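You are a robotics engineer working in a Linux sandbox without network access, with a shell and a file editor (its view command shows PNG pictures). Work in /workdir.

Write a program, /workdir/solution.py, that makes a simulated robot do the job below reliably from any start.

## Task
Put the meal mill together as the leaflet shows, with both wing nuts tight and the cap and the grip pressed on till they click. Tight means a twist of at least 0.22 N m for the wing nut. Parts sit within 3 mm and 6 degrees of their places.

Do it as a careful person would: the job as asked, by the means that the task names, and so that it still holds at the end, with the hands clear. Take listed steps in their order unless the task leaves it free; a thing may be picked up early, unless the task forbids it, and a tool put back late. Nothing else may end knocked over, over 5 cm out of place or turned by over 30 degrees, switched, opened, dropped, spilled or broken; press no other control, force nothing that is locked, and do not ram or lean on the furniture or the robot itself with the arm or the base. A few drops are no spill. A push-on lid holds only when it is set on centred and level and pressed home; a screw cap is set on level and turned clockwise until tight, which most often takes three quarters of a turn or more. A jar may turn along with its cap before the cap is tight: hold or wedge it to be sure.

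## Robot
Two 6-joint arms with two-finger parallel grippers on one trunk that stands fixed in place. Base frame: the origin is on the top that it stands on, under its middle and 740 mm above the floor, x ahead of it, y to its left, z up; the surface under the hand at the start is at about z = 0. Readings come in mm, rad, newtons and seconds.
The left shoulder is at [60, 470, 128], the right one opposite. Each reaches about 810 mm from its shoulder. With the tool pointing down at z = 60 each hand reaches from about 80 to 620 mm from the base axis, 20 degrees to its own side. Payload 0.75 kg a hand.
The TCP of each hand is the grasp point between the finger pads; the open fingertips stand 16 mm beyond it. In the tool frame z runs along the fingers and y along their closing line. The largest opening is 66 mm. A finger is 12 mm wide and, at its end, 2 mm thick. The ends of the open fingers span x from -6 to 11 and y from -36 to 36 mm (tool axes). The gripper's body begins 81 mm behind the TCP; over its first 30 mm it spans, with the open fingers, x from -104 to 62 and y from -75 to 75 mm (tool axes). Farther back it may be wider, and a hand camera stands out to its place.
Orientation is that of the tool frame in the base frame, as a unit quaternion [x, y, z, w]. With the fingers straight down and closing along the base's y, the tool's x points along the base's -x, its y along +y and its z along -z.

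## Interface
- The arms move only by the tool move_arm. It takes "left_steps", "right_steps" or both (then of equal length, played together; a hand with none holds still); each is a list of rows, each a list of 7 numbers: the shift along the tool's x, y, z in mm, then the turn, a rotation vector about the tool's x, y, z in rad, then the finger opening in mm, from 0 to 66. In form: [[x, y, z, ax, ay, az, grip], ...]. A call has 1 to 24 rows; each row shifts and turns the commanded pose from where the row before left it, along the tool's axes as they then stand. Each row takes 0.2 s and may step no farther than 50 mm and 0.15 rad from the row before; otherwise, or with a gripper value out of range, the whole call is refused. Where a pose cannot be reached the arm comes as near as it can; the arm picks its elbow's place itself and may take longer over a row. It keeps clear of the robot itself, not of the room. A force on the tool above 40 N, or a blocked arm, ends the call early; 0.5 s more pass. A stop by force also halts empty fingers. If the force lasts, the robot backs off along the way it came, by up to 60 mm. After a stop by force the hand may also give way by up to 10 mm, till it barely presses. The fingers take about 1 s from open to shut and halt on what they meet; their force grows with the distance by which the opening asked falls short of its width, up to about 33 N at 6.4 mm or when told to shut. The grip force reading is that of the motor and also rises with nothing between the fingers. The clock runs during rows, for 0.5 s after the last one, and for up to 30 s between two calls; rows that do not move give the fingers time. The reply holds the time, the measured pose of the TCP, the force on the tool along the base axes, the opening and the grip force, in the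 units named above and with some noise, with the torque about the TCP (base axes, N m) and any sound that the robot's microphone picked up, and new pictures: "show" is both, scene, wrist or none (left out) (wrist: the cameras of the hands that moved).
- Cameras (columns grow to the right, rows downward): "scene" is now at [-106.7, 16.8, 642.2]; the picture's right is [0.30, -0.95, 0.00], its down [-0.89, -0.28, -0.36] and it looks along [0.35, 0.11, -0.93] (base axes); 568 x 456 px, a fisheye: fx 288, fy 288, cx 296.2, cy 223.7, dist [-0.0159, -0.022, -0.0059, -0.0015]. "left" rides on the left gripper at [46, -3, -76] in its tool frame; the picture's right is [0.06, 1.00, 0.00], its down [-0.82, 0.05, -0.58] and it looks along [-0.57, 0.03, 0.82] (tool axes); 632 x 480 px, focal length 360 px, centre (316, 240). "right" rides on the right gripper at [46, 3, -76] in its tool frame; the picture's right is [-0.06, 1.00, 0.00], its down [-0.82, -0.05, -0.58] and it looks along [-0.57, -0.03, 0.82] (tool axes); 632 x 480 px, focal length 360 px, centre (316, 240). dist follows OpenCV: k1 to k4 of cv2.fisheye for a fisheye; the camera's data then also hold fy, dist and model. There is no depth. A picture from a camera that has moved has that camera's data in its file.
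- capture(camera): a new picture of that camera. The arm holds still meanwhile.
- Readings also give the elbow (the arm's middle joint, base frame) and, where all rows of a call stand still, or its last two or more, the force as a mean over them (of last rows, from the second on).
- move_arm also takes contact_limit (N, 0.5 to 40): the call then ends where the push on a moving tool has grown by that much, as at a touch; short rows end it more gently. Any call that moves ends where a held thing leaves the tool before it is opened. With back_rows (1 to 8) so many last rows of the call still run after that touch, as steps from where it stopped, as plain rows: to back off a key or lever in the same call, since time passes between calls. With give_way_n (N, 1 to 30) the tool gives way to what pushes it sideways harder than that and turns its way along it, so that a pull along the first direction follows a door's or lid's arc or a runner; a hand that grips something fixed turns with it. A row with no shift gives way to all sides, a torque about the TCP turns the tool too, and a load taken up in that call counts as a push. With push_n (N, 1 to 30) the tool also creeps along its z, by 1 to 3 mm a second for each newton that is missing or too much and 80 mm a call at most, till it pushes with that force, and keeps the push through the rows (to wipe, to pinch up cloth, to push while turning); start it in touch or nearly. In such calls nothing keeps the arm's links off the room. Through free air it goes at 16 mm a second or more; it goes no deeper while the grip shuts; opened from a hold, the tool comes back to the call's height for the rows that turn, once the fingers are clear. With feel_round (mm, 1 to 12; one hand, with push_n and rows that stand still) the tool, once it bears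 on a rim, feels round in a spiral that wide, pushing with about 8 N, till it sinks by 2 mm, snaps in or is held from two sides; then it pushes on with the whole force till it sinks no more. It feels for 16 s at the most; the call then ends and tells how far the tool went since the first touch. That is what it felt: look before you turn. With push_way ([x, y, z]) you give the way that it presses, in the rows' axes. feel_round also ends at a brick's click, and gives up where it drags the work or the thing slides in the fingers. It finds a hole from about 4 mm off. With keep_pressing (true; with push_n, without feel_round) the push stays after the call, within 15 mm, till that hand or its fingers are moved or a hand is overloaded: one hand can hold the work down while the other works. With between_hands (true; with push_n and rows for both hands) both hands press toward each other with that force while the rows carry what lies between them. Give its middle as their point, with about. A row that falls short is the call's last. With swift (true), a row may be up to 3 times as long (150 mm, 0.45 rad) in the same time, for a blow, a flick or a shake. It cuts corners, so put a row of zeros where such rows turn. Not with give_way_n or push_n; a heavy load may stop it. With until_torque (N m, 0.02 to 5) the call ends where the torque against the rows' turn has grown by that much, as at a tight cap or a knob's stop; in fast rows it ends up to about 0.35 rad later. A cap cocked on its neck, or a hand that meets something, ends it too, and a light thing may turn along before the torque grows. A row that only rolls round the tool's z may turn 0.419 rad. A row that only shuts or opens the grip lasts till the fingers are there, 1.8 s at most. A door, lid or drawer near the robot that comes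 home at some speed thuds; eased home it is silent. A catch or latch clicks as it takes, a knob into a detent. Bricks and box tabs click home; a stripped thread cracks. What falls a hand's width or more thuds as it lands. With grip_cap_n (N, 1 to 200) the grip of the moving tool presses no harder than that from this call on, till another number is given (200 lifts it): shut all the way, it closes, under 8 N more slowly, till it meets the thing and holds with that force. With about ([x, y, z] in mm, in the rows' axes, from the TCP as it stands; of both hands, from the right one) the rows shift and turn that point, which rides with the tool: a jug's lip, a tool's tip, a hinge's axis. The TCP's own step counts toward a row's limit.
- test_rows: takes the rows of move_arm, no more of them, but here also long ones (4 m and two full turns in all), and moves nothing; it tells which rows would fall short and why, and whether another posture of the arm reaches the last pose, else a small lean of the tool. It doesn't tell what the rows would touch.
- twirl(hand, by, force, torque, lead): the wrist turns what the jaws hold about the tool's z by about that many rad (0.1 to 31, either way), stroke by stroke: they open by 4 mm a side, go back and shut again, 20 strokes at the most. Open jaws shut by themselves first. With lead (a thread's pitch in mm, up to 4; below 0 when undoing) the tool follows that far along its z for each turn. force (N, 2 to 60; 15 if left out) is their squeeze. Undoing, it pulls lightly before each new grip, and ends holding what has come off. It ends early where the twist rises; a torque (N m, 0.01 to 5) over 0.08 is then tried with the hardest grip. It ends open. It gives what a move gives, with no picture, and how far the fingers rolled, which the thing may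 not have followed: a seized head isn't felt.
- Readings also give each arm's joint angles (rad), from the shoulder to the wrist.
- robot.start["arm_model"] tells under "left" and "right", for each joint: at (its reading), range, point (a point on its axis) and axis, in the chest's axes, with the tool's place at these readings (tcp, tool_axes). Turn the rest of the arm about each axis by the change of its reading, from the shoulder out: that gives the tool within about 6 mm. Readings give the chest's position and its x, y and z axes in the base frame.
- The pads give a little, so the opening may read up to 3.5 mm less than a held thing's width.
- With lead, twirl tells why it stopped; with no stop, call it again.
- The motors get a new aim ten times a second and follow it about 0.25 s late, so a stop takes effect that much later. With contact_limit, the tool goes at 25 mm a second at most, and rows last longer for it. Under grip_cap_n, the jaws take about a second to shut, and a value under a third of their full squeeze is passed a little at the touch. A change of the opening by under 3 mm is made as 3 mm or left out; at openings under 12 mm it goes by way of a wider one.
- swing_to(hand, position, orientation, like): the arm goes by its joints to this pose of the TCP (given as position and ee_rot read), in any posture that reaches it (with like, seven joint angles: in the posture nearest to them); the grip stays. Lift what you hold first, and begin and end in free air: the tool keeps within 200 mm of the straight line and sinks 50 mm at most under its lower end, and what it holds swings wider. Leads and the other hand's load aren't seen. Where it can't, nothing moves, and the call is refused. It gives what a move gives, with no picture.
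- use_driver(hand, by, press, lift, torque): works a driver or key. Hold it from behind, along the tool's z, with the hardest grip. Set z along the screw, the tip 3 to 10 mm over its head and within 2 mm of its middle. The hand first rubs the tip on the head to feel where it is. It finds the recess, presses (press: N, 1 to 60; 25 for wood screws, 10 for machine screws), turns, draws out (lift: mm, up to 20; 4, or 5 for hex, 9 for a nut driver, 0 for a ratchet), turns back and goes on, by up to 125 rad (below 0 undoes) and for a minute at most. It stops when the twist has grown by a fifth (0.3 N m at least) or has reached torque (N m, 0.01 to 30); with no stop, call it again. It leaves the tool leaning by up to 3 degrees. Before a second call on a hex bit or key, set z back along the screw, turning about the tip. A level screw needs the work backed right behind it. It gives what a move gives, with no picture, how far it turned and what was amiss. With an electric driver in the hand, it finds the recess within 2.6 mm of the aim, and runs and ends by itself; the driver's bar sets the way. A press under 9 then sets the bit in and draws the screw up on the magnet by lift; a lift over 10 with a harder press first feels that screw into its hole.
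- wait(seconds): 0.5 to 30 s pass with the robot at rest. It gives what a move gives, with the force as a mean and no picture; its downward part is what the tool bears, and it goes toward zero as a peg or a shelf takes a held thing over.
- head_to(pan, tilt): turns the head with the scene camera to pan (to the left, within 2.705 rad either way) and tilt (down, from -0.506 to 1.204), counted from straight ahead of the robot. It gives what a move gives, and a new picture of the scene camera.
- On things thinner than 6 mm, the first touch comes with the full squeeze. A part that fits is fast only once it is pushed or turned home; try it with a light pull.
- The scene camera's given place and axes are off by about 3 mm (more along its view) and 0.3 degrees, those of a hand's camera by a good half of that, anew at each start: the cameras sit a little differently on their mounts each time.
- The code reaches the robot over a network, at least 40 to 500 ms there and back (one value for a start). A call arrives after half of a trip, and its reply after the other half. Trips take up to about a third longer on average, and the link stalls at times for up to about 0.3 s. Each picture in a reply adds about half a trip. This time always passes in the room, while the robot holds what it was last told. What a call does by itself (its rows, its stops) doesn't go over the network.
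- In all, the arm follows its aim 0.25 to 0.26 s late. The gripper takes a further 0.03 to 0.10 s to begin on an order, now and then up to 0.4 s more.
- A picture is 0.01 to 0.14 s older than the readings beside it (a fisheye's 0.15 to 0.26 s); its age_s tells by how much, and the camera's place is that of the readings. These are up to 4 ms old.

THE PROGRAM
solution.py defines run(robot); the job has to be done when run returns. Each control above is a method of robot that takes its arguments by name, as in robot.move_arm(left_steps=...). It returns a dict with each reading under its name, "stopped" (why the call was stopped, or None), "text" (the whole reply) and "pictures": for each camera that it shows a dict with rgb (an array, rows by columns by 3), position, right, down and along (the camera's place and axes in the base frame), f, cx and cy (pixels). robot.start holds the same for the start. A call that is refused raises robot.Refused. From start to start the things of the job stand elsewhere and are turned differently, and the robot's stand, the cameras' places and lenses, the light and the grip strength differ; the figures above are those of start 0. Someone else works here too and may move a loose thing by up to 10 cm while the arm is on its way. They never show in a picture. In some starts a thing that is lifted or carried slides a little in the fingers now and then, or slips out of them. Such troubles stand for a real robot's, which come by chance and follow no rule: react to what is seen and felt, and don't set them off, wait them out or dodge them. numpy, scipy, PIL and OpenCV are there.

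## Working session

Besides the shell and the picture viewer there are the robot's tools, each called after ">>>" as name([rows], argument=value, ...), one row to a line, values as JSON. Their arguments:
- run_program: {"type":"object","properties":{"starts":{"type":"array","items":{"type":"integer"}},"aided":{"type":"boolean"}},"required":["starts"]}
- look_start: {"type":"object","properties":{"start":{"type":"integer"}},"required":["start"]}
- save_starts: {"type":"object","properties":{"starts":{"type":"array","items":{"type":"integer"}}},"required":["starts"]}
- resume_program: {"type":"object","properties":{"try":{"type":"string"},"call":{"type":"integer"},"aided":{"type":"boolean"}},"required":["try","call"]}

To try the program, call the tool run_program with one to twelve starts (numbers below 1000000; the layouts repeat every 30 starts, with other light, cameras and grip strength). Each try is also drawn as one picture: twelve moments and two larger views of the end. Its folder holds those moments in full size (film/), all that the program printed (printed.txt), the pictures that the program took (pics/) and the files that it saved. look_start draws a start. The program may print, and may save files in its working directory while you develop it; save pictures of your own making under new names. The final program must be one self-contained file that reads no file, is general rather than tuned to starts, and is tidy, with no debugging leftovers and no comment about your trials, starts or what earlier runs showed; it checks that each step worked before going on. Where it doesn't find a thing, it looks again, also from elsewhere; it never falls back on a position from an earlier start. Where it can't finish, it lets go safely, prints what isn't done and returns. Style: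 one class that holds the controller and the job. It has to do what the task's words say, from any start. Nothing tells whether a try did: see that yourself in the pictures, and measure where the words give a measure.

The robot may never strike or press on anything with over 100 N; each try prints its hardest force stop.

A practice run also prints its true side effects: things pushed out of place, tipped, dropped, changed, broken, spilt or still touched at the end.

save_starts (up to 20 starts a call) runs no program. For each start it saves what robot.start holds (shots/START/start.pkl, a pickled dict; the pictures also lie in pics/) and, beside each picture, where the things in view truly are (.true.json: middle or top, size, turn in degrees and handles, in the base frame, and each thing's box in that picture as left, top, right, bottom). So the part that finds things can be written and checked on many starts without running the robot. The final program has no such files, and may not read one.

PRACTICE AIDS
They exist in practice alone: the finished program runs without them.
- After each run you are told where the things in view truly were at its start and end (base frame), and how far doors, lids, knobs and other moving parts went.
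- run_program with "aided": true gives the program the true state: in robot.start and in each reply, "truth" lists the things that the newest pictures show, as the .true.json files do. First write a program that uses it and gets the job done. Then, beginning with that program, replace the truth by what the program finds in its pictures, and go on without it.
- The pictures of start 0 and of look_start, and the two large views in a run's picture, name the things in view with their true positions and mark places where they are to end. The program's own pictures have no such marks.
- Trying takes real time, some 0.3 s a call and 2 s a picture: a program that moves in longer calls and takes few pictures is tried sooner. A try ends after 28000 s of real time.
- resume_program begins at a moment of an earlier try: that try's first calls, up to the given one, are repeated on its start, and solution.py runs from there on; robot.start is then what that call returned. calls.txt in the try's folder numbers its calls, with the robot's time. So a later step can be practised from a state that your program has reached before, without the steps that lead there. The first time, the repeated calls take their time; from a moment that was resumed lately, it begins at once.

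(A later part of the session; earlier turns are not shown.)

```bash
cd /workdir; cat src/d_job.py
```

```text
# --------------------------------------------------------------------------- the job

DOWN = np.array([0.0, 0.0, -1.0])
ROOM_LOW, ROOM_HIGH = np.array([-900.0, -900.0, -9.0]), np.array([395.0, 740.0, 2000.0])
WORK_AREA = np.array(list(product(range(-320, 321, 40), range(-500, 501, 40), [10])), float)
APPROACH = 55.0
SHELVES = {'mill': (74, 84, 8.0), 'block': (35, 55, 26.0), 'board': (50, 50, 12.0), 'rest': (28, 51, 12.0)}
TIGHT = 0.45
TURNING = ('shaft', 'cone burr', 'worm', 'setting ring', 'crank', 'cap', 'grip')


def stage(name, base, seat, gates, entry=None, way=DOWN, drop=2.0, order=None, nose=(0, 0, 0), click=0.0):
    """One part's place in the frame of its base, and the way in.

    Gates are the distances before the seat at which it has to find a close fit, and entry
    is where it is still clear of everything. It may be let go drop mm before the seat.
    A part that clicks home has to be pressed for its last click mm.
    """
    return Record(name=name, base=base, seat=seat, gates=gates, entry=entry or gates[0] + 22, way=np.array(way),
                  drop=drop, order=order or KINDS[name].order, nose=nose, click=click)


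STAGES = [
    stage('pan', 'mill', shift(-19.5, 0, 8.5) @ rz(-pi / 2), (88,), 100, (1.0, 0, 0), nose=(0, 45, 34)),
    stage('shaft', 'mill', shift(z=52), (22,), 57, nose=(0, 0, 38)),
    stage('cone burr', 'shaft', shift(z=28), (168, 138, 68), drop=20),
    stage('worm', 'shaft', shift(z=62), (134, 104, 34), drop=12),
    stage('ring burr', 'mill', shift(z=80) @ rz(pi / 2), (15,), 195, drop=6),
    stage('hopper', 'mill', shift(z=98.4), (50, 10), 176, nose=(0, 0, 66)),
    stage('spacer', 'mill', shift(0, POST, 164), (44,)),
    stage('spacer', 'mill', shift(0, -POST, 164), (44,)),
    stage('bridge', 'mill', shift(z=184), (64, 24)),
    stage('bush', 'shaft', shift(z=132), (64, 34, 10)),
    stage('wing nut', 'mill', shift(0, POST, 202.5), (5.5,), 30, drop=0.5, order=ROUND),
    stage('wing nut', 'mill', shift(0, -POST, 202.5), (5.5,), 30, drop=0.5, order=ROUND),
    stage('setting ring', 'shaft', shift(z=154), (42, 12)),
    stage('crank', 'shaft', shift(z=168), (28, 15)),
    stage('cap', 'shaft', shift(z=182), (14,), drop=0, click=5),
    stage('grip', 'crank', shift(CRANK_ARM, 0, 14), (31,), drop=0, click=5),
]


class Assembler:
    """Controls both arms and does the job."""

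    def __init__(self, robot):
        self.robot = robot
        self.random = np.random.default_rng(0)
        self.things = []
        self.sightings = []
        self.misses = []
        self.failures = []
        self.clicks = 0
        self.table_colour = {}
        self.mill = None
        self.floor = 215.0
        self.arms = {}
        for hand in SIDE:
            read = reading_pose(robot.start, hand)
            lens = inv(read) @ camera_pose(robot.start['pictures'][hand])
            self.arms[hand] = Record(
                given_lens=lens, lens=lens, base=np.eye(4), offsets=np.zeros(6), mount=np.eye(4), trim=np.eye(4),
                aim=read, joints=backward(hand, read), goal=None, stance=None, way=np.zeros(6), lag=np.zeros(6), order=FULL_OPENING,
                opening=robot.start[hand + '_opening'], load=None, held=None, width=0.0, view=None,
                rest=backward(hand, shift(250, -450 * SIDE[hand], 330) @ pointing(0.3 * SIDE[hand], 0)))

    # ------------------------------------------------------------------------ moving

    def pose_at(self, hand, joints=None):
        """The true pose of the tool at these joint readings, or at the present ones."""
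        arm = self.arms[hand]
        joints = arm.joints if joints is None else joints
        return arm.base @ forward(hand, joints + arm.offsets) @ arm.mount @ arm.trim

    def joints_for(self, hand, pose):
        arm = self.arms[hand]
        return backward(hand, inv(arm.base) @ pose @ inv(arm.mount @ arm.trim)) - arm.offsets

    def note(self, reply):
        """Takes in the readings of a reply."""
        self.reply = reply
        self.clicks += 'click' in reply['text']
        for hand, arm in self.arms.items():
            joints = backward(hand, reading_pose(reply, hand))
            arm.joints = np.where(np.isnan(joints), arm.joints, joints)
            arm.opening = reply[hand + '_opening']
            if arm.load is not None:
                arm.load.pose = self.pose_at(hand) @ arm.held

    def send(self, hand, aims, **options):
        """Commands a row for each aim. Returns whether all of them were carried out."""
        arm, rows = self.arms[hand], []
        for aim in aims:
            step = step_of(inv(arm.aim) @ aim)
            count = int(max(norm(step[:3]) / 49, norm(step[3:]) / 0.148)) + 1
            for pose in between(arm.aim, aim, count):
                rows.append([*map(float, step_of(inv(arm.aim) @ pose)), float(arm.order)])
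                arm.aim = pose
        for first in range(0, len(rows), 24):
            reply = self.robot.move_arm(**{hand + '_steps': rows[first:first + 24]}, **options)
            self.note(reply)
            short = reply['stopped'] or 'as far as the arm can' in reply['text']
            if short:
                arm.aim = reading_pose(reply, hand)
            if arm.load is not None and ('left the tool' in reply['text'] or arm.opening < arm.width / 2 - 2):
                name, arm.load = arm.load.name, None
                raise InterruptedError(f'the {name} has slipped out of the {hand} hand')
            if short:
                return False
        return True

    def follow(self, hand, path, touching=False, onward=False, **options):
        """Leads the joints along a path, allowing for their sag and for their friction.

        An onward path begins where the last one was to end, so a push is kept up.
        """
        arm, aims = self.arms[hand], []
        last, run = arm.goal if onward else arm.joints, np.zeros(6)
        for joints in path:
            change, last = joints - last, joints
            arm.way = np.clip(arm.way + change / 0.002, -1, 1)
            run = np.where(run * change < 0, 0, run) + change
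            aims.append(joints + arm.lag + JOINT_FRICTION * arm.way)
        done = self.send(hand, forward(hand, aims), **options)
        arm.goal = last if done else arm.joints
        if done and not touching:
            arm.lag = np.clip(arm.lag + 0.8 * (abs(run) > 0.005) * (last - arm.joints), -0.06, 0.06)
        return done

    def straight(self, hand, pose, pace=10.0, **options):
        """Moves the tool along a straight line, by about pace mm a row."""
        start = self.pose_at(hand, self.arms[hand].goal if options.get('onward') else None)
        step = step_of(inv(start) @ pose)
        count = int(max(norm(step[:3]), 200 * norm(step[3:])) / pace) + 1
        path = self.joints_for(hand, between(start, pose, count))
        path = path[np.cumsum(joint_room(path) < -0.12) == 0]
        return len(path) > 0 and self.follow(hand, path, **options) and len(path) == count

    def error_from(self, hand, pose, way=DOWN):
        """How far the tool is from a pose; an error along way counts half."""
        error = step_of(inv(pose) @ self.pose_at(hand))
        offset = pose[:3, :3] @ error[:3]
        return max(norm(np.cross(offset, way)), abs(offset @ way) / 2, norm(error[3:]) * 45)

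    def settle(self, hand, pose, way=DOWN, back=7.0, tolerance=0.6, tries=5):
        """Brings the tool exactly to a pose, with all joints arriving as if it went on along way."""
        goal = self.joints_for(hand, pose)
        before = self.joints_for(hand, shift(*(-back * way)) @ pose)
        if min(joint_room(goal), joint_room(before)) < -0.12:
            return np.inf
        before -= 0.007 * np.where(goal > before, 1, -1)
        for _ in range(tries):
            lead = int(norm((before - self.arms[hand].joints) * JOINT_LEVER) / 15) + 2
            self.follow(hand, [*np.linspace(self.arms[hand].joints, before, lead)[1:], before,
                               *np.linspace(before, goal, 6)[1:]])
            if self.error_from(hand, pose, way) < tolerance:
                break
        return self.error_from(hand, pose, way)

    def open_to(self, hand, opening, **options):
        arm = self.arms[hand]
        arm.order = float(np.clip(opening, 0, FULL_OPENING))
        self.send(hand, [arm.aim] * 2, **options)

    def fixtures(self, without=()):
        """Points on all that stands still."""
        clouds = [placed(t.pose, t.kind.cloud) for t in self.things if not any(t is w for w in without)]
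        return np.concatenate([*clouds, FEET_CLOUD]).astype(np.float32)

    def arm_rods(self, hand, joints):
        elbow, wrist, _ = (frame[:3, 3] for frame in links(hand, joints + self.arms[hand].offsets))
        return rod(elbow, wrist, 36), rod(SHOULDER[hand], elbow, 45)

    def arm_cloud(self, hand, joints):
        rods = [loft.reshape(-1, 3) for loft in self.arm_rods(hand, joints)]
        return np.concatenate([placed(self.pose_at(hand, joints), HAND_CLOUD), *rods]).astype(np.float32)

    def arm_mesh(self, hand):
        arm, tool = self.arms[hand], self.pose_at(hand)
        return solid(*(placed(tool, loft) for loft in (*fingers(arm.opening, 1.5), *HAND_BODY)),
                     *(loft[[0, -1]] for loft in self.arm_rods(hand, arm.joints)))

    def obstacles(self, hand):
        """Points on all that this hand could hit."""
        other = OTHER[hand]
        return np.r_[self.fixtures([self.arms[hand].load]), self.arm_cloud(other, self.arms[other].joints)]

    def clearance(self, hand, joints, points, opening=None, floor=0.0, enough=40.0):
        """The least gap between the arm, at these joints, and the points, the table or the walls."""
        arm = self.arms[hand]
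        opening = arm.order if opening is None else opening
        elbow, wrist, tool = links(hand, joints + arm.offsets)
        elbow, wrist, tool = elbow[:3, 3], wrist[:3, 3], arm.base @ tool @ arm.mount
        corners = HAND_CORNERS + np.outer(HAND_CORNERS[:, 2] > -60, (0, opening / 2, 0)) * np.sign(HAND_CORNERS)
        corners = placed(tool, corners)
        if arm.load is not None:
            load = box_corners(arm.load.kind.mesh.corners)
            corners = np.r_[corners, placed(tool @ arm.held, load)]
        reach = np.r_[corners, [wrist, elbow]] - self.mill.pose[:3, 3]
        gaps = [enough, corners[:, 2].min() - max(floor, self.floor), (ROOM_HIGH - reach).min()]
        near = within(points, corners.min(0) - enough, corners.max(0) + enough)
        if arm.load is not None:
            inside = placed(inv(tool @ arm.held), near)
            gaps.append(np.maximum(load.min(0) - inside, inside - load.max(0)).max(1).min(initial=enough))
        near = ((near - tool[:3, 3]) @ tool[:3, :3]).astype(np.float32)
        gaps.append(gap(within(near, (-107 - enough, -999, -999), (68 + enough, 999, enough - 64)), BODY_PLANES) - 2)
        near[:, 1] = abs(near[:, 1]) - opening / 2
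        gaps.append(gap(within(near, np.array([-27, 0, -75]) - enough, np.array([27, 24, 16]) + enough), FINGER_PLANES))
        for start, end, radius in ((wrist, elbow, 40), (elbow, 0.6 * elbow + 0.4 * SHOULDER[hand], 44)):
            near = within(points, np.minimum(start, end) - radius - enough, np.maximum(start, end) + radius + enough)
            near = near - start
            share = np.clip(near @ (end - start) / norm(end - start) ** 2, 0, 1)
            gaps.append(norm(near - share[:, None] * (end - start), axis=1).min(initial=99) - radius)
        return min(gaps)

    def allowed(self, hand, joints):
        """Whether the robot lets the hand come this near to the foot of its own arm."""
        pose = forward(hand, joints)
        if norm((placed(pose, HAND_CLOUD) - SHOULDER[hand])[:, :2], axis=1).min() > 135:
            return True
        row = [*map(float, step_of(inv(self.arms[hand].aim) @ pose)), 40.0]
        return 'body' not in self.robot.test_rows(**{hand + '_steps': [row]})['text']

    def route(self, hand, goal, margin):
        """Joint positions by which the arm gets to goal without touching anything, or None."""
        arm, points = self.arms[hand], self.obstacles(hand)
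        ends = np.array([arm.joints, goal])
        end_gaps = np.array([self.clearance(hand, q, points, enough=margin + 3) for q in ends])
        end_spots = forward(hand, ends)[:, :3, 3]

        def free(joints):
            away = norm(end_spots - forward(hand, joints)[:3, 3], axis=1)
            need = min(margin, (end_gaps - 3 + 0.12 * away).min())
            return self.clearance(hand, joints, points, enough=margin) >= need

        nodes = [arm.rest]
        for end in ends:
            pose = self.pose_at(hand, end)
            nodes += [self.joints_for(hand, shift(z=rise) @ pose @ shift(z=-back))
                      for rise, back in ((25, 0), (60, 0), (130, 0), (0, 40), (40, 70))]
            nodes += [end - (0, lift, bend, 0, 0, 0)
                      for lift, bend in ((0.15, 0), (0.35, 0), (0.7, 0), (0.6, -0.4), (0.2, 0.5))]
        for extra in (0, 25, 60, 120):
            mixes = self.random.uniform(size=(extra, 6))
            nodes += list(ends[0] * mixes + ends[1] * (1 - mixes) - (0, 0.4, 0, 0, 0, 0)
                          + self.random.normal(size=(extra, 6)) * 0.35)
            nodes = [q for q in nodes if joint_room(q) > 0 and free(q)]
            graph = np.array([*ends, *nodes])
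            lengths = norm((graph[:, None] - graph) * JOINT_LEVER, axis=2) + 30
            tested = set()
            while True:
                total, before = dijkstra(lengths, indices=1, return_predecessors=True)
                if np.isinf(total[0]):
                    break
                chain = [0]
                while chain[-1] != 1:
                    chain.append(before[chain[-1]])
                for a, b in zip(chain, chain[1:]):
                    if (a, b) not in tested:
                        tested.add((a, b))
                        steps = np.linspace(graph[a], graph[b], int(lengths[a, b] / 20) + 2)[1:-1]
                        if not all(free(q) for q in self.random.permutation(steps)):
                            lengths[a, b] = lengths[b, a] = 0
                            break
                else:
                    return graph[chain]
        return None

    def travel(self, hand, goal, margin=25.0):
        """Takes the arm through free air to the joint position goal."""
        route = self.route(hand, goal, margin) if joint_room(goal) > -0.12 else None
        if route is None:
            return False
        path = []
        for first, last in zip(route, route[1:]):
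            count = int(norm((last - first) * JOINT_LEVER) / 32) + 3
            path += [first + (last - first) * (1 - np.cos(pi * (i + 1) / count)) / 2 for i in range(count)]
        self.arms[hand].trim = np.eye(4)
        return self.follow(hand, path)

    def take_over(self):
        """Makes each arm's commanded pose a known one: the pose at which it stands."""
        start = self.robot.start
        for hand in SIDE:
            self.note(self.robot.swing_to(hand=hand, position=list(start[hand + '_position']),
                                          orientation=list(start[hand + '_ee_rot']),
                                          like=list(start[hand + '_joint angles'])))

    def park(self, hand):
        arm = self.arms[hand]
        if abs(arm.joints - arm.rest).max() > 0.1:
            self.travel(hand, arm.rest)
```

```bash
cd /workdir; cat src/g_work.py
```

```text
    # ---------------------------------------------------------------------- handling

    def track(self, hand, view):
        """Finds, in the hand's own picture, how its load lies in the fingers."""
        arm, tool = self.arms[hand], self.pose_at(hand)
        load = arm.load
        for steps in (((0, 2.5), (2, 2.5), (4, 0.1)), ((4, 0.25), (4, 0.5), (0, 5), (2, 5), (3, 0.08))):
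            improve([view], load, (1.5, 0.5, 1.5, 0.02, 0.06, 0.03), tool @ shift(3, 0, 9), hops_for(load.kind, *steps))
            if load.fit > 0.55:
                break
        arm.held = inv(tool) @ load.pose
        return load.fit

    def sight(self, hands, focus, thing=None, sigma=None):
        """Fits the cameras, the shaft and one more thing to pictures of the mill near a point.

        The thing is the first hand's load, or a part that is given with its freedom.
        """
        views = [self.look(hand) for hand in hands]
        arm = self.arms[hands[0]]
        if arm.load is not None:
            self.track(hands[0], views[0])
        thing = thing or arm.load
        built = [t for t in self.things if t.seated and t is not thing]
        turning = [t for t in built if t.name in TURNING]
        turning.sort(key=lambda t: t.name != 'shaft')
        groups = [joined(g) for g in ([t for t in built if t.name not in TURNING], turning) if g]
        items, lean = [*views, *groups], 0.003 if self.named('bush').seated else 0.02
        sigma = sigma or (2, 2, 2, 0.02, 0.02, 0.02)
        for again in range(3):
            first, results = [item.pose for item in items], []
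            for reaches, search in WAYS_IN:
                for item, pose in zip(items, first):
                    item.pose = pose
                freedoms = [loose(view, (2, 2, 2, 0.008, 0.008, 0.008), shift(*focus)) for view in views]
                freedoms += [loose(g, (0.1, 0.1, 0.1, lean, lean, 0.05), g.pose @ shift(z=15)) for g in groups[1:]]
                refine(views, groups, freedoms, reaches, [thing], search=search)
                merit = sum(g.fit for g in groups) - 0.02 * len(results)
                results.append((merit, freedoms, [item.pose for item in items]))
            _, freedoms, poses = max(results, key=lambda result: result[0])
            for item, pose in zip(items, poses):
                item.pose = pose
            if thing is arm.load:
                thing.pose = views[0].pose @ inv(first[0]) @ thing.pose
            pivot = shift(*middle_of(thing))
            improve(views, thing, sigma, pivot, hops_for(thing.kind, (0, 2.5), (1, 2.5), (2, 2.5)), groups)
            fit = thing.fit
            refine(views, [*groups, thing], [*freedoms, loose(thing, sigma, pivot)], (9, 6, 4, 3, 2, 2), focus=focus)
            if thing.fit > 0.6 and (again or thing.fit < fit + 0.08):
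                break
        for part in turning[::-1]:
            part.pose = groups[1].pose @ inv(turning[0].pose) @ part.pose
        self.trim(views)
        if thing is arm.load:
            arm.held = inv(self.pose_at(hands[0])) @ thing.pose
        return views

    def trim(self, views):
        """Corrects the hands' poses by what their pictures have shown."""
        for view in views:
            arm = self.arms[view.camera]
            arm.trim = arm.trim @ inv(self.pose_at(view.camera)) @ view.pose @ inv(arm.lens)

    def watch(self, hand, target, later):
        """Brings the other hand's camera to a side view of the work, clear of this hand's later poses."""
        own = unit(target - (self.pose_at(hand) @ self.arms[hand].lens)[:3, 3])
        keep_off = [self.arm_cloud(hand, q) for q in self.joints_for(hand, np.array(later)) if joint_room(q) > -0.5]
        return self.face(OTHER[hand], target, 22, (180, 220, 270, 330), (8, 18, 30, 42),
                         lambda rays: 2 * (unit(rays) @ own) ** 2 + norm(rays, axis=1) / 150 + abs(unit(rays)[:, 2]),
                         keep_off, 90)

    def grasp(self, thing, hand, grip):
        """Closes the hand, which stands before a part, on it. Returns whether it holds it."""
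        arm, goal = self.arms[hand], thing.pose @ grip.pose
        self.straight(hand, goal @ shift(z=-12), 7)
        self.straight(hand, goal, 4)
        if self.error_from(hand, goal, goal[:3, 2]) > 1.5:
            self.settle(hand, goal, goal[:3, 2], tolerance=1.2, tries=2)
        self.report('grasp', Record(pose=self.pose_at(hand)), goal)
        self.open_to(hand, 0)
        if abs(arm.opening + 1.5 - grip.width) > 3 + grip.width / 8:
            self.release(hand, grip.width)
            return False
        arm.held = inv(self.pose_at(hand)) @ thing.pose
        arm.held[1, 3] = inv(grip.pose)[1, 3]
        arm.load, arm.width = thing, arm.opening
        return True

    def pick(self, thing, move):
        """Takes a part up from where it rests. Returns whether the hand holds it."""
        hand, grip = move.hand, move.grip
        thing.pose = thing.pose @ move.turn
        self.park(OTHER[hand])
        self.arms[hand].order = min(FULL_OPENING, grip.width + 14)
        if not self.travel(hand, self.joints_for(hand, thing.pose @ grip.pose @ shift(z=-APPROACH))):
            return False
        self.straight(hand, thing.pose @ grip.pose @ shift(z=-32))
        view, before = self.look(hand), thing.pose
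        locate([view], thing, [before], 4, (1.5, 1.5, 0.7, 0.002, 0.002, 0.03), level=False)
        self.report('pre-grasp', thing, before)
        if thing.score < 0.25:
            thing.pose = before
            self.straight(hand, self.pose_at(hand) @ shift(z=32 - APPROACH))
            return False
        move.origin = thing.pose
        if not self.grasp(thing, hand, grip):
            return False
        self.straight(hand, shift(z=35) @ self.pose_at(hand), 6)
        before = thing.pose
        self.track(hand, self.look(hand))
        self.report('in hand', thing, before)
        return True

    def release(self, hand, width):
        """Lets go and backs away."""
        self.arms[hand].load = None
        self.open_to(hand, width + 9)
        self.straight(hand, self.pose_at(hand) @ shift(z=-40))

    def set_down(self, move, place):
        """Sets the load down at a resting pose. Returns whether it got there."""
        hand, arm = move.hand, self.arms[move.hand]
        thing = arm.load
        if not self.travel(hand, self.joints_for(hand, shift(z=35) @ place @ inv(arm.held))):
            return False
        self.track(hand, self.look(hand))
        goal = place @ inv(arm.held)
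        self.straight(hand, shift(z=10) @ goal, 7)
        self.straight(hand, shift(z=-0.5) @ goal, 3, touching=True)
        self.report('set down', thing, place)
        self.release(hand, move.grip.width)
        thing.pose = place
        return True

    # ----------------------------------------------------------------------- fitting

    def before_seat(self, step, move, distance):
        """The pose of a part on its way, so far before its seat."""
        return self.seat_of(step) @ shift(*(-distance * step.seat[:3, :3].T @ step.way)) @ move.goal

    def tool_for(self, step, move, distance):
        return self.before_seat(step, move, distance) @ inv(self.arms[move.hand].held)

    def advance(self, step, move, distance, stride):
        """Moves the load on along its way, a stride at a time. Returns by how much it falls short."""
        arm, way = self.arms[move.hand], self.way_of(step)

        def ahead():
            return (self.seat_of(step) - arm.load.pose)[:3, 3] @ way

        for target in np.linspace(ahead(), distance, int(abs(ahead() - distance) / stride) + 2)[1:]:
            self.straight(move.hand, self.tool_for(step, move, target), 2.5, touching=True, onward=True)
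            if ahead() - target > 4.5:
                break
        return ahead() - distance

    def aim_at(self, step, move, hands, gate):
        """Lines the load up, by sight, just before a gate."""
        for look in range(3):
            self.sight(hands, placed(self.before_seat(step, move, gate), step.nose))
            self.report('sighted', self.arms[move.hand].load, self.before_seat(step, move, gate + 3))
            goal = self.tool_for(step, move, gate + 3)
            if look and self.error_from(move.hand, goal, self.way_of(step)) < 0.9:
                break
            miss = self.settle(move.hand, goal, self.way_of(step), 4.0)
            self.report('settled %.2f' % miss, self.arms[move.hand].load, self.before_seat(step, move, gate + 3))

    def pass_gates(self, step, move, hands):
        """Leads the load from before its first gate to its seat. Returns whether it got through."""
        hand = move.hand
        for gate in step.gates:
            for attempt in range(4):
                if gate == step.gates[0] or attempt:
                    self.aim_at(step, move, hands, gate)
                else:
                    self.advance(step, move, gate + 3, 14)
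                short = self.advance(step, move, max(gate - 8, move.drop, step.click), 6)
                self.report('gate %d short %.1f' % (gate, short), self.arms[hand].load, self.before_seat(step, move, gate))
                if short < 3.5:
                    break
                self.straight(hand, shift(*(-7 * self.way_of(step))) @ self.pose_at(hand), 3, touching=True)
            else:
                return False
        short = self.advance(step, move, move.drop or step.click - 3, 10)
        self.report('seat short %.1f' % short, self.arms[hand].load, self.before_seat(step, move, 0))
        return True

    def seat_error(self, step, move, thing, hands):
        """Finds a part that was let go on the mill. Returns how far it stands off its seat."""
        thing.pose, sigma = self.before_seat(step, move, 0), (1, 1, 3, 0.02, 0.02, 0.1)
        views = self.sight(hands, middle_of(thing), thing, sigma)
        best = thing.fit + 0.1, thing.pose
        for distance in range(6, int(step.gates[0]) + 8, 6) if thing.fit < 0.55 else ():
            thing.pose = self.before_seat(step, move, distance)
            refine(views, [thing], [loose(thing, sigma)], (9, 5, 3, 2), [t for t in self.things if t.seated])
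            best = max(best, (thing.fit, thing.pose), key=lambda trial: trial[0])
        thing.fit, thing.pose = best
        self.report('let go', thing, self.before_seat(step, move, 0))
        error = step_of(inv(self.before_seat(step, move, 0)) @ thing.pose)
        return max(abs(error[:3] @ move.goal[:3, :3].T @ step.seat[:3, :3].T @ step.way), 25 * norm(error[3:5]))

    def insert(self, step, move):
        """Brings the load to its seat and lets go of it there. Returns whether it sits there."""
        hand, arm = move.hand, self.arms[move.hand]
        thing, gate, hands = arm.load, step.gates[0], [move.hand]
        entry = shift(z=30 * step.way[0]) @ self.tool_for(step, move, step.entry)
        if not self.travel(hand, self.joints_for(hand, entry)):
            return False
        self.straight(hand, self.tool_for(step, move, step.entry))
        later = [self.tool_for(step, move, distance) @ shift(z=-back) for distance, back in ((gate, 0), (0, 0), (0, 40))]
        if self.watch(hand, placed(self.before_seat(step, move, gate), step.nose), later):
            hands.append(OTHER[hand])
        if step.entry > gate + 40:
            self.sight(hands, middle_of(thing))
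            self.report('entry', thing, self.before_seat(step, move, step.entry))
        for _ in range(3):
            try:
                self.straight(hand, self.tool_for(step, move, gate + 7), 5)
                if not self.pass_gates(step, move, hands):
                    break
                slipped = False
            except InterruptedError as slip:
                print(slip)
                slipped = True
            self.release(hand, move.grip.width)
            error = self.seat_error(step, move, thing, hands)
            if thing.fit < 0.45 and slipped:
                self.forget(thing)
                return False
            if error < 2.2 + step.click or thing.fit < 0.45:
                if thing.fit < 0.45:
                    thing.pose = self.before_seat(step, move, 0)
                thing.seated = True
                return True
            self.open_to(hand, move.grip.width + 12)
            if not self.grasp(thing, hand, move.grip):
                return False
        self.straight(hand, self.tool_for(step, move, step.entry), 5, touching=True)
        self.straight(hand, entry)
        return False

    # --------------------------------------------------------------------- fastening

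    def stand_over(self, thing, height, opening, offset=3.6):
        """Brings fingertips, as upright as can be, to a height on the axis of a part on the mill.

        Returns the hands that can see the part, first the one that stands there; none if it failed.
        """
        point = placed(thing.pose, (0, 0, height))
        for lean, hand in product(range(0, 31, 2), sorted(SIDE, key=lambda hand: norm(SHOULDER[hand] - point))):
            axes = pointing(np.arctan2(*(point - SHOULDER[hand])[1::-1]), radians(lean)) @ shift(-offset, 0, -16)
            poses = shift(*point) @ shift(z=np.array([0, 32])) @ axes
            if joint_room(self.joints_for(hand, poses)).min() > 0.04:
                break
        else:
            return []
        self.park(OTHER[hand])
        self.arms[hand].order = FULL_OPENING
        if not self.travel(hand, self.joints_for(hand, poses[1])):
            return []
        swept = [pose @ rz(roll) for pose in poses for roll in np.linspace(-2.8, 2.8, 9)]
        hands = [hand, OTHER[hand]] if self.watch(hand, point, swept) else [hand]
        self.sight(hands, point, thing, (1, 1, 2, 0.02, 0.02, 0.1))
        self.open_to(hand, opening)
        goal = shift(*placed(thing.pose, (0, 0, height))) @ axes
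        miss = self.settle(hand, goal, tolerance=0.8)
        self.report('over lean %d miss %.1f' % (lean, miss), Record(pose=self.pose_at(hand)), goal)
        return hands if miss < 2.5 else []

    def roll(self, hand, angle, pace=0.14, **options):
        """Turns the last joint alone, clockwise from above, to an angle. Returns whether it got there."""
        arm = self.arms[hand]
        goal = np.append(arm.stance[:5], SIDE[hand] * angle)
        first = np.append(arm.stance[:5], arm.goal[5])
        path = np.linspace(first, goal, int(abs(goal - first).max() / pace) + 2)[1:]
        return self.follow(hand, path, touching=True, onward=True, **options)

    def twist(self, hand):
        """The torque with which the work resists a clockwise turn."""
        return -np.dot(self.reply[hand + '_moment'], forward(hand, self.arms[hand].joints)[:3, 2])

    def tighten(self, nut):
        """Runs a wing nut down its post, with the fingers as a fork between its wings."""
        bottom = self.named('bridge').pose[2, 3] + 10
        hands = self.stand_over(nut, bottom + 10.5 - nut.pose[2, 3], 50, 0.0)
        if not hands:
            return False
        hand, arm, last, tight = hands[0], self.arms[hands[0]], 2.7, False
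        arm.stance, wings = arm.goal, (inv(self.pose_at(hand)) @ nut.pose)[:2, 1]
        angle = (SIDE[hand] * arm.joints[5] + np.arctan2(wings[1], wings[0]) + 2.8) % pi - 2.8
        for stroke in range(16):
            self.roll(hand, angle)
            self.open_to(hand, 22)
            if not self.roll(hand, last, 0.07, until_torque=0.16):
                self.report('stop twist %.2f at %.2f' % (self.twist(hand), SIDE[hand] * arm.joints[5]), nut, nut.pose)
                for angle in np.arange(SIDE[hand] * arm.joints[5], last + 0.1, 0.025):
                    self.roll(hand, angle)
                    self.report('  twist %.2f at %.3f/%.3f' % (self.twist(hand), angle, SIDE[hand] * arm.joints[5]), nut, nut.pose)
                    tight = self.twist(hand) > TIGHT
                    if tight:
                        break
            self.report('stroke twist %.2f' % self.twist(hand), nut, nut.pose)
            self.roll(hand, SIDE[hand] * arm.joints[5] - 0.3)
            self.open_to(hand, 50)
            self.peek(hands, nut)
            if tight:
                break
            angle = last - pi - 0.95
        self.straight(hand, shift(z=32) @ self.pose_at(hand))
        return self.confirm(nut, hands, bottom) and tight

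    def peek(self, *_):
        pass

    def confirm(self, thing, hands, height):
        """Whether a part that was driven home is seen at this height."""
        self.open_to(hands[0], FULL_OPENING)
        start = shift(z=height - thing.pose[2, 3]) @ thing.pose
        thing.pose = start
        views = self.sight(hands, middle_of(thing), thing, (1, 1, 3, 0.02, 0.02, 0.1))
        if thing.name == 'wing nut':
            locate(views, thing, start @ rz(np.arange(0, pi, 0.15)), 3, (0.5, 0.5, 3, 0.02, 0.02, 0.1), level=False)
        self.report('confirm', thing, start)
        return thing.pose[2, 3] < height + 2.0

    def press(self, step, thing):
        """Pushes on the top of a part with the closed fingers, by small steps, till it clicks."""
        hands = self.stand_over(thing, thing.kind.mesh.corners[:, 2].max() + 3, 0)
        if not hands:
            return False
        hand, arm, clicks = hands[0], self.arms[hands[0]], self.clicks
        start, rest, push = self.pose_at(hand), np.array(self.reply[hand + '_wrist_force']), np.zeros(3)
        for _ in range(50):
            clicked = self.clicks > clicks
            aside = 0.12 * (push[:2] - push[:2].clip(-3, 3))
            moved = self.send(hand, [shift(*aside, -2.5 if push[2] < 18 else -1.2) @ arm.aim])
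            push = self.reply[hand + '_wrist_force'] - rest
            self.report('push %s' % push.round(), Record(pose=self.pose_at(hand)), start)
            if clicked or not moved or push[2] > 34 or norm((self.pose_at(hand) - start)[:2, 3]) > 6:
                break
        self.straight(hand, start, 3, touching=True, onward=True)
        self.straight(hand, shift(z=29) @ start)
        return self.confirm(thing, hands, self.seat_of(step)[2, 3]) and self.clicks > clicks

    def square_crank(self):
        """Turns the crank by its grip till it lies along the bridge, as in the leaflet."""
        grip, axis = self.named('grip'), self.mill.pose
        for _ in range(3):
            x, y, _ = placed(inv(axis), grip.pose[:3, 3])
            hands = abs(x) > 2 and self.stand_over(grip, 40, 48)
            if not hands:
                break
            x, y, _ = placed(inv(axis), grip.pose[:3, 3])
            hand, turn = hands[0], axis @ rz(np.arctan2(-x, -y)) @ inv(axis)
            goal = turn @ self.pose_at(hand)
            self.open_to(hand, 0)
            self.straight(hand, goal, 2, touching=True, onward=True)
            self.release(hand, 40)
            for thing in self.things:
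                if thing.name in TURNING:
                    thing.pose = turn @ thing.pose
            self.confirm(grip, hands, grip.pose[2, 3])

    # ----------------------------------------------------------------------- the job

    def report(self, *_):
        pass

    def fetch(self, step):
        """A loose part for a stage, just seen from near; None if none can be found."""
        side, searches = np.sign(step.seat[1, 3]), 0
        for _ in range(9):
            spare = [thing for thing in self.all_named(step.name) if not thing.seated]
            if not spare:
                self.search(step.name, searches % 2 == 1)
                searches += 1
                continue
            thing = max(spare, key=lambda thing: side * thing.pose[1, 3])
            if self.inspect(thing):
                return thing
        return None

    def handle(self, thing, step=None, depth=0):
        """Makes one move with a part, or with one that is in its way.

        Returns whether the part has come to its seat or, without a stage, to a free spot.
        """
        move = self.plan(thing, step)
        if move is None:
            blocker = self.blocker(thing, step) if depth < 2 else None
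            if blocker is not None and self.inspect(blocker):
                self.handle(blocker, None, depth + 1)
            return False
        try:
            if self.pick(thing, move):
                if self.insert(step, move) if move.final else self.set_down(move, move.goal):
                    return move.final or not step
                if self.arms[move.hand].load is not None and not self.set_down(move, move.origin):
                    raise RuntimeError(f'there is no way to put the {thing.name} down')
        except InterruptedError as slip:
            print(slip)
            self.straight(move.hand, shift(z=30) @ self.pose_at(move.hand))
            self.forget(thing)
        else:
            self.failures.append((move.hand, id(move.grip)))
        return False

    def make_room(self):
        """Moves the parts that are in the way to free spots."""
        for _ in range(10):
            misplaced = self.misplaced()
            if not misplaced:
                break
            thing = misplaced[self.random.integers(len(misplaced))]
            if self.inspect(thing):
                self.handle(thing)
            elif thing.name in self.missing():
                self.search(thing.name, False)

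    def fit_part(self, step):
        """Does one stage of the leaflet. Returns whether it is done."""
        for _ in range(10):
            thing = self.fetch(step)
            if thing is None:
                return False
            clicks = self.clicks
            if self.handle(thing, step):
                if step.name == 'wing nut':
                    return any(self.tighten(thing) for _ in range(2))
                return not step.click or self.clicks > clicks or any(self.press(step, thing) for _ in range(3))
        return False

    def prepare(self):
        """Calibrates the arms and finds all things. Returns whether the mill was found."""
        if not self.find_mill():
            return False
        self.take_over()
        for hand in SIDE:
            self.park(hand)
        self.find_clutter()
        self.find(self.survey(self.calibrate()), ['block', 'board', *self.missing()])
        if self.missing():
            self.search(None, True)
        return True
```

```bash
cd /workdir; sed -i '1s/.*/import sys,os\nos.environ["OMP_NUM_THREADS"]=os.environ["OPENBLAS_NUM_THREADS"]="1"/' solution.py; head -5 solution.py; cat src/e_look.py
```

```text
import sys,os
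os.environ["OMP_NUM_THREADS"]=os.environ["OPENBLAS_NUM_THREADS"]="1"
sys.path[:0]=['/workdir','/workdir/tools']
from devjob import *
class Dev(Logged,Assembler): pass

    # ----------------------------------------------------------------------- looking

    def look(self, camera):
        """Takes a picture and gives it its true pose, its edges and its colours."""
        picture = self.robot.capture(camera=camera)['pictures'][camera]
        image = cv2.GaussianBlur(picture['rgb'].astype(np.float32), (0, 0), 0.7)
        view = Record(camera=camera, image=image, focal=picture['f'], dist=picture.get('dist'),
                      centre=np.array([picture['cx'], picture['cy']]) - 0.5, pose=camera_pose(picture), screens=[])
        if camera in SIDE:
            arm = self.arms[camera]
            view.joints, view.pose = arm.joints, self.pose_at(camera) @ arm.lens
            view.screens.append(facing(solid(*fingers(arm.opening, 0.9)), inv(arm.lens)))
        view.screens += [facing(self.arm_mesh(hand), inv(view.pose)) for hand in SIDE if hand != camera]
        self.digest(view)
        return view

    def digest(self, view):
        view.clear = np.ones(view.image.shape[:2], np.float32)
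        for screen in view.screens:
            view.clear *= 1 - silhouette(view, screen)
        view.edges = edge_map(view.image) * view.clear[..., None]
        spots = self.shown(view, view.pose, WORK_AREA + (self.mill.pose[:3, 3] if self.mill else (300, 0, 0)))[1]
        if len(spots) > 15 or view.camera not in self.table_colour:
            self.table_colour[view.camera] = np.median(view.image[spots[:, 1], spots[:, 0]], axis=0)
        view.colours = colour_maps(view.image, view.clear, self.table_colour[view.camera])

    @staticmethod
    def shown(view, pose, points, border=4):
        """Which points this view's camera would show from a pose, and their pixels."""
        seen = placed(inv(pose), points)
        pixels = np.round(project(view, seen).clip(-9, 9999)).astype(int)
        shown = (seen[:, 2] > 1) & in_picture(view, pixels, border)
        shown[shown] = view.clear[pixels[shown, 1], pixels[shown, 0]] > 0
        return shown, pixels[shown]

    def viewpoints(self, hand, target, distances, elevations, rolls=(0,), turn=15):
        """The joint positions at which the hand's camera looks at a point."""
        distance, elevation, heading, roll = np.array(
            list(product(distances, elevations, range(0, 360, turn), rolls)), float).T
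        tools = pointing(radians(heading), radians(55 - elevation)) @ rz(radians(roll))
        cameras = tools @ self.arms[hand].lens
        tools[:, :3, 3] = target - cameras[:, :3, 3] - cameras[:, :3, 2] * distance[:, None]
        joints = self.joints_for(hand, tools)
        return joints[joint_room(joints) > 0.05]

    def face(self, hand, target, radius, distances, elevations, cost_of, keep_off=(), floor=50.0):
        """Takes the hand's camera to a clear view of a point. cost_of judges the lines of sight."""
        arm = self.arms[hand]
        choices = self.viewpoints(hand, target, distances, elevations)
        eyes = (self.pose_at(hand, choices) @ arm.lens)[:, :3, 3]
        costs = cost_of(target - eyes) + norm((choices - arm.joints) * JOINT_LEVER, axis=1) / 3000
        points = np.concatenate([self.obstacles(hand), *keep_off])
        around = points[norm(points - target, axis=1) > radius] - target
        tries = 3
        for i in np.argsort(costs):
            ray = unit(eyes[i] - target)
            ahead = around[(around @ ray > 0) & (around @ ray < norm(eyes[i] - target))]
            if (tries and norm(np.cross(ahead, ray), axis=1).min(initial=99) > 9
                    and self.clearance(hand, choices[i], points, FULL_OPENING, floor, 22) >= 22
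                    and self.allowed(hand, choices[i])):
                arm.order, tries = FULL_OPENING, tries - 1
                if self.travel(hand, choices[i]):
                    return True
        return False

    # ------------------------------------------------------------------- calibrating

    def find_mill(self):
        """Finds the mill's body, the largest red thing, with the head's camera."""
        kind = KINDS['mill']
        for pan, tilt in ((0.0, 1.1), (0.3, 0.95), (-0.3, 0.95)):
            self.note(self.robot.head_to(pan=pan, tilt=tilt))
            view = self.look('scene')
            spots = ground(view, np.dstack(np.indices(view.clear.shape)[::-1]), 40)
            red = (view.colours['red'] > 0.5) & (abs(spots - (375, 0, 40)) < (275, 450, 1)).all(2)
            count, _, sizes, centres = cv2.connectedComponentsWithStats(
                cv2.morphologyEx(red.astype(np.uint8), cv2.MORPH_OPEN, np.ones((5, 5))))
            if count > 1:
                x, y, _ = ground(view, centres[1 + sizes[1:, cv2.CC_STAT_AREA].argmax()], 45)
                mill = Record(name='mill', kind=kind, seated=True)
                starts = [shift(x, y) @ rz(radians(yaw)) for yaw in range(-40, 41, 10)]
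                if locate([view], mill, starts, 30, (10, 10, 0, 0, 0, 0.2)) > 0.4:
                    self.mill = mill
                    self.things.append(mill)
                    return True
        return False

    def find_clutter(self):
        """Finds the tall things at the back of the table, which the arms have to keep off."""
        view = self.look('scene')
        spots = list(product(range(400, 800, 90), range(-630, 631, 90)))
        for name, yaws in (('leaflet', range(-45, 46, 15)), ('tin', [0])):
            thing = Record(name=name, kind=KINDS[name], seated=False)
            starts = [shift(x, y) @ rz(radians(yaw)) for x, y in spots for yaw in yaws]
            if locate([view], thing, starts, 60, (20, 20, 0, 0, 0, 0.2), keep=5) > 0.25:
                self.things.append(thing)

    def fit_lens(self, hand, views):
        """Finds where the camera truly sits on the hand, from the open fingers in its pictures."""
        arm, steps = self.arms[hand], []
        for view in views:
            seen = Record(**{**vars(view), 'pose': arm.given_lens, 'screens': [], 'edges': edge_map(view.image)})
            tips = Record(kind=Record(mesh=solid(*fingers(FULL_OPENING, 0, FINGER)), colour=None), pose=np.eye(4))
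            offset, _ = best_shift(seen, tips.kind, tips.pose, 20)
            free = loose(seen, (2, 2, 2, 0.003, 0.003, 0.003), seen.pose)
            free.step[:2] = -offset * 100 / seen.focal
            seen.pose = seen.pose @ nudge(free.step)
            refine([seen], [tips], [free], (10, 6, 4, 3, 2, 2))
            steps.append(free.step)
        arm.lens = arm.given_lens @ nudge(np.median(steps, axis=0))

    def sight_mill(self, view, reach):
        """Finds the mill in a hand's picture and keeps that for the calibration."""
        mill = self.mill
        offset, _ = best_shift(view, mill.kind, mill.pose, reach)
        view.pose = view.pose @ nudge([0, 0, 0, offset[1] / view.focal, -offset[0] / view.focal, 0])
        refine([view], [mill], [loose(view, (30, 30, 30, 0.2, 0.2, 0.2), mill.pose @ shift(z=70))],
               (14, 10, 7, 5, 3, 2, 2))
        if mill.fit > 0.4 and mill.count > 300:
            self.sightings.append((view.camera, view.joints, inv(view.pose) @ mill.pose))

    def fit_arms(self):
        """Finds the joint offsets, the hands' mounts and the mill's pose that suit all sightings."""
        first, middle = self.mill.pose, shift(z=70)

        def apply(x):
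            self.mill.pose = shift(x[0], x[1]) @ first @ rz(x[2] / 300)
            for (hand, arm), (offsets, mount, base) in zip(self.arms.items(), x[3:].reshape(2, 3, 6)):
                shoulder = shift(*SHOULDER[hand])
                arm.offsets, arm.mount = offsets / 150, nudge(mount / (3, 3, 3, 1000, 1000, 1000))
                arm.base = shoulder @ nudge(base / (5, 5, 5, 1500, 1500, 1500)) @ inv(shoulder)

        def residuals(x):
            apply(x)
            errors = np.array([inv(self.mill.pose @ middle) @ self.pose_at(hand, joints) @ self.arms[hand].lens
                               @ seen @ middle for hand, joints, seen in self.sightings])
            return np.r_[(step_of(errors) * (1, 1, 1, 120, 120, 120)).ravel(), 0.06 * x]

        result = least_squares(residuals, np.zeros(39), loss='soft_l1')
        apply(result.x)
        return result.fun[:-39].reshape(-1, 6)

    def tour(self, hand, goals):
        """Takes a picture from each of some joint positions high over the table."""
        arm, goals, views = self.arms[hand], list(goals), []
        while goals:
            goal = goals.pop(int(norm((goals - arm.joints) * JOINT_LEVER, axis=1).argmin()))
            if self.travel(hand, goal, 35):
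                views.append(self.look(hand))
        self.park(hand)
        return views

    def calibrate(self):
        """Shows the mill to each hand's camera from widely different postures. Returns the views."""
        views = []
        for hand in SIDE:
            points, choices = self.obstacles(hand), []
            for distance in range(280, 700, 50):
                if len(choices) < 120 or distance < 450:
                    choices += [q for q in self.viewpoints(hand, placed(self.mill.pose, (0, 0, 70)), [distance],
                                                           range(15, 90, 8), (-30, 0, 30))
                                if self.clearance(hand, q, points, floor=225) >= 36]
            choices, chosen = np.array(choices), [self.arms[hand].joints]
            for _ in range(9):
                chosen.append(choices[norm(choices[:, None] - chosen, axis=2).min(1).argmax()])
            own = self.tour(hand, chosen[1:])
            for view in own:
                self.sight_mill(view, 60)
            self.fit_lens(hand, own)
            self.arms[hand].view = Record(**{key: vars(own[0])[key] for key in ('image', 'clear', 'focal', 'centre', 'dist')})
            views += own
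        for again in (True, False):
            self.misfit = self.fit_arms()
            self.sightings = []
            for view in views:
                view.pose = self.pose_at(view.camera, view.joints) @ self.arms[view.camera].lens
                if again:
                    self.sight_mill(view, 12)
        return views

    # ----------------------------------------------------------------- finding things

    def covered(self, view, pose, spots):
        """Which spots this view's camera would show well from a pose."""
        rays = pose[:3, 3] - spots
        return self.shown(view, pose, spots, 30)[0] & (norm(rays, axis=1) < 560) & (unit(rays)[:, 2] > 0.7)

    def survey(self, views):
        """Adds views from above till they show each spot of the work area twice."""
        spots = placed(self.mill.pose, WORK_AREA)
        for hand in SIDE:
            own = spots[:, 1] * SIDE[hand] < 20
            points = self.obstacles(hand)
            choices = np.concatenate([self.viewpoints(hand, spot, (400,), (65, 85), turn=45)
                                      for spot in spots[own][::5]])
            cover = np.array([self.covered(self.arms[hand].view, pose, spots) & own
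                              for pose in self.pose_at(hand, choices) @ self.arms[hand].lens])
            need, goals = 2.0 - sum((self.covered(view, view.pose, spots) for view in views), 0 * spots[:, 0]), []
            while len(goals) < 9:
                gains = cover @ need.clip(0, 2) ** 2 * self.random.uniform(0.9, 1.0, len(cover))
                best = gains.argmax()
                if gains[best] < 12:
                    break
                if self.clearance(hand, choices[best], points, floor=215) >= 36:
                    goals.append(choices[best])
                    need -= cover[best]
                cover[norm(choices - choices[best], axis=1) < 0.25] = False
            views += self.tour(hand, goals)
        self.floor = 0.0
        return views

    def levels_at(self, name, point):
        """The heights at which a thing of this name could rest near a point."""
        levels = {0.0, 12.0} if name == 'bridge' else {0.0}
        for thing in self.things:
            if thing.name in SHELVES and name not in SHELVES:
                *size, level = SHELVES[thing.name]
                if (abs(placed(inv(thing.pose), point)[:2]) < np.add(size, 8)).all():
                    levels.add(level)
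        return levels

    def fitted(self, views, name, middle, reach):
        """A thing of this name, resting near a point in the way that suits the views best."""
        kind, trials = KINDS[name], []
        groups = [resting_poses(kind, *middle[:2], level, int(np.clip(300 / kind.radius, 4, 18)))
                  for level in self.levels_at(name, middle)]
        if name == 'shaft' and middle[2] > 60:
            groups = [shift(*middle[:2], 6) @ rz(radians(np.arange(0, 90, 10)))]
        for starts in groups:
            trials.append(Record(name=name, kind=kind, seated=False, sure=False))
            locate(views, trials[-1], starts, reach, (5, 5, 0.3, 0.002, 0.002, 0.2))
        return max(trials, key=lambda thing: thing.score)

    def weigh(self, views, name, middle):
        """A thing of this name near a point, placed and scored by the views that show it best."""
        radius = KINDS[name].radius
        ring = (middle + circle(min(radius * 0.6, 40), 0, 8))[None]
        merits = [sample(view, view.open, ring).mean() ** 2 * scale_at(view, middle)
                  * unit(view.pose[:3, 3] - middle)[2] for view in views]
        views = [views[i] for i in np.argsort(merits)[:-5:-1] if merits[i] > 0.3 * max(merits)]
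        if not views:
            return Record(name=name, score=0.0)
        thing = self.fitted(views[:1], name, middle, 6 + radius / 4)
        doubt = 0.12 * sum(n == name and norm(spot - middle_of(thing)) < 15 for n, spot in self.misses)
        doubt += 0.15 * (name == 'shaft' and middle[2] < 60)
        return Record(name=name, thing=thing, views=views, doubt=doubt,
                      score=match(views, thing.kind, thing.pose, 3) - doubt)

    def find(self, views, names):
        """Finds things of these names in the views and adds them to the known ones."""
        low, high = placed(self.mill.pose, WORK_AREA).min(0) - 60, placed(self.mill.pose, WORK_AREA).max(0) + 60
        cells = np.dstack(np.meshgrid(*(np.arange(low[i], high[i], CELL) for i in (0, 1)), indexing='ij'))
        for view in views:
            view.open = view.clear * ~cover(view, Record(kind=Record(mesh=FEET), pose=np.eye(4)))
            for thing in self.things:
                if thing.name not in SHELVES or thing is self.mill:
                    view.open *= ~cover(view, thing, 10)
                    explain(view, thing)
        votes, names = {}, list(names)
        for shelves in (True, False):
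            leads = []
            for name in dict.fromkeys(name for name in names if (name in SHELVES) == shelves):
                kind = KINDS[name]
                key = kind.colour, 40 if name == 'hopper' else 12
                if key not in votes:
                    votes[key] = colour_vote(views, key[0], np.dstack([cells, np.full(cells.shape[:2], key[1])]))
                spots = likely_spots(kind, votes[key], cells, 7)
                if name == 'shaft':
                    spots[:0] = [placed(t.pose, (0, y, 104)) for t in self.all_named('block') for y in (-30, 30)]
                for number, spot in enumerate(spots):
                    leads.append(self.weigh(views, name, spot))
                    if kind.radius > 60 and number and max(t.score for t in leads if t.name == name) > 0.42:
                        break
            while True:
                lead = max((t for t in leads if t.name in names and t.score > 0.2), key=lambda t: t.score, default=None)
                if lead is None:
                    break
                thing, before = lead.thing, lead.score
                lead.score = thing.score = match(lead.views, thing.kind, thing.pose, 3) - lead.doubt
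                if lead.score > before - 0.01:
                    self.adopt(thing, views)
                    names.remove(thing.name)
                    lead.score = 0.0

    def adopt(self, thing, views):
        """Adds a thing to the known ones, so that nothing else is seen in its place."""
        self.things.append(thing)
        for view in views:
            if thing.name not in SHELVES:
                explain(view, thing)
            else:
                view.colours['brown'] *= ~cover(view, thing)
        if thing.name == 'bridge' and thing.pose[2, 3] > 6 and not self.all_named('rest'):
            self.things.append(Record(name='rest', kind=KINDS['rest'], seated=False, pose=shift(z=-12) @ thing.pose))

    def all_named(self, name):
        return [thing for thing in self.things if thing.name == name]

    def missing(self):
        """The names of the parts that have not been found."""
        names = [step.name for step in STAGES]
        for thing in self.things:
            if thing.name in names:
                names.remove(thing.name)
        return names

    def forget(self, thing):
        """Drops a part that is no longer where it was, and notes that place."""
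        self.things = [other for other in self.things if other is not thing]
        self.misses.append((thing.name, middle_of(thing)))

    def views_of(self, middle, radius, distance, elevation, count=1, earlier=()):
        """Pictures of a point on the table, from as many sides."""
        views = list(earlier)

        def cost_of(rays):
            steep = abs(np.degrees(np.arcsin(unit(rays)[:, 2])) + elevation) / 40
            alike = sum((unit(rays) @ view.pose[:3, 2] - 0.7).clip(0, 1) * 8 for view in views)
            return steep + alike + norm(rays, axis=1) / 150 + self.random.uniform(0, 0.1, len(rays))

        for _ in range(count):
            for hand in sorted(SIDE, key=lambda hand: norm(SHOULDER[hand] - middle)):
                self.park(OTHER[hand])
                if self.face(hand, middle, radius, distance + np.array([0, 40, 90]), (42, 54, 64, 75, 85), cost_of):
                    views.append(self.look(hand))
                    break
        return views

    def search(self, name, everywhere):
        """Looks for a lost part around where it was last, or on the whole table."""
        spots = [spot for missed, spot in self.misses if missed == name]
        if everywhere or not spots:
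            for hand in SIDE:
                self.park(hand)
                self.open_to(hand, FULL_OPENING)
            views = self.survey([])
        else:
            views = self.views_of(spots[-1] * (1, 1, 0), 90, 340, 78, 3)
        self.find(views, self.missing())

    def inspect(self, thing):
        """Looks closely at a loose part, and finds out what it is and how it rests.

        Returns whether it is the part that it was taken for.
        """
        name, kind, middle = thing.name, thing.kind, middle_of(thing)
        shot = middle, kind.radius + 12, 130 + kind.radius * 1.3, 62 if name == 'shaft' else 75
        views = self.views_of(*shot)
        if not views:
            return False
        doubted = self.missing() + [t.name for t in self.things if t.kind.grips and not t.sure]
        rivals = {other for other in doubted if other != name and KINDS[other].colour == kind.colour
                  and 0.6 < KINDS[other].radius / kind.radius < 1.6 and kind.radius < 45 and not thing.sure}
        best = max((self.fitted(views, other, middle, 10 + kind.radius / 4) for other in (name, *rivals)),
                   key=lambda trial: trial.score + 0.02 * (trial.name == name))
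        if best.kind.order in (2, 4) and abs(best.pose[2, 2]) > 0.9:
            starts = best.pose @ rz(radians(np.arange(0, 360 / best.kind.order, 5)))
            locate(views, best, starts, 1, (2, 2, 0.5, 0.002, 0.002, 0.1), keep=4)
        if 0.2 < best.score < 0.55 and not (name == 'shaft' and middle[2] > 60):
            views = self.views_of(middle_of(best), *shot[1:], earlier=views)
            locate(views, best, leaning_poses(best), 5, (5, 5, 3, 0.1, 0.1, 0.2), keep=5)
        if best.score < 0.35:
            self.forget(thing)
            return False
        if best.name != name and best.name not in self.missing():
            double = min((t for t in self.all_named(best.name) if not t.sure), key=lambda t: t.score)
            double.name, double.kind = name, kind
        vars(thing).update(vars(best), sure=True)
        return best.name == name
```

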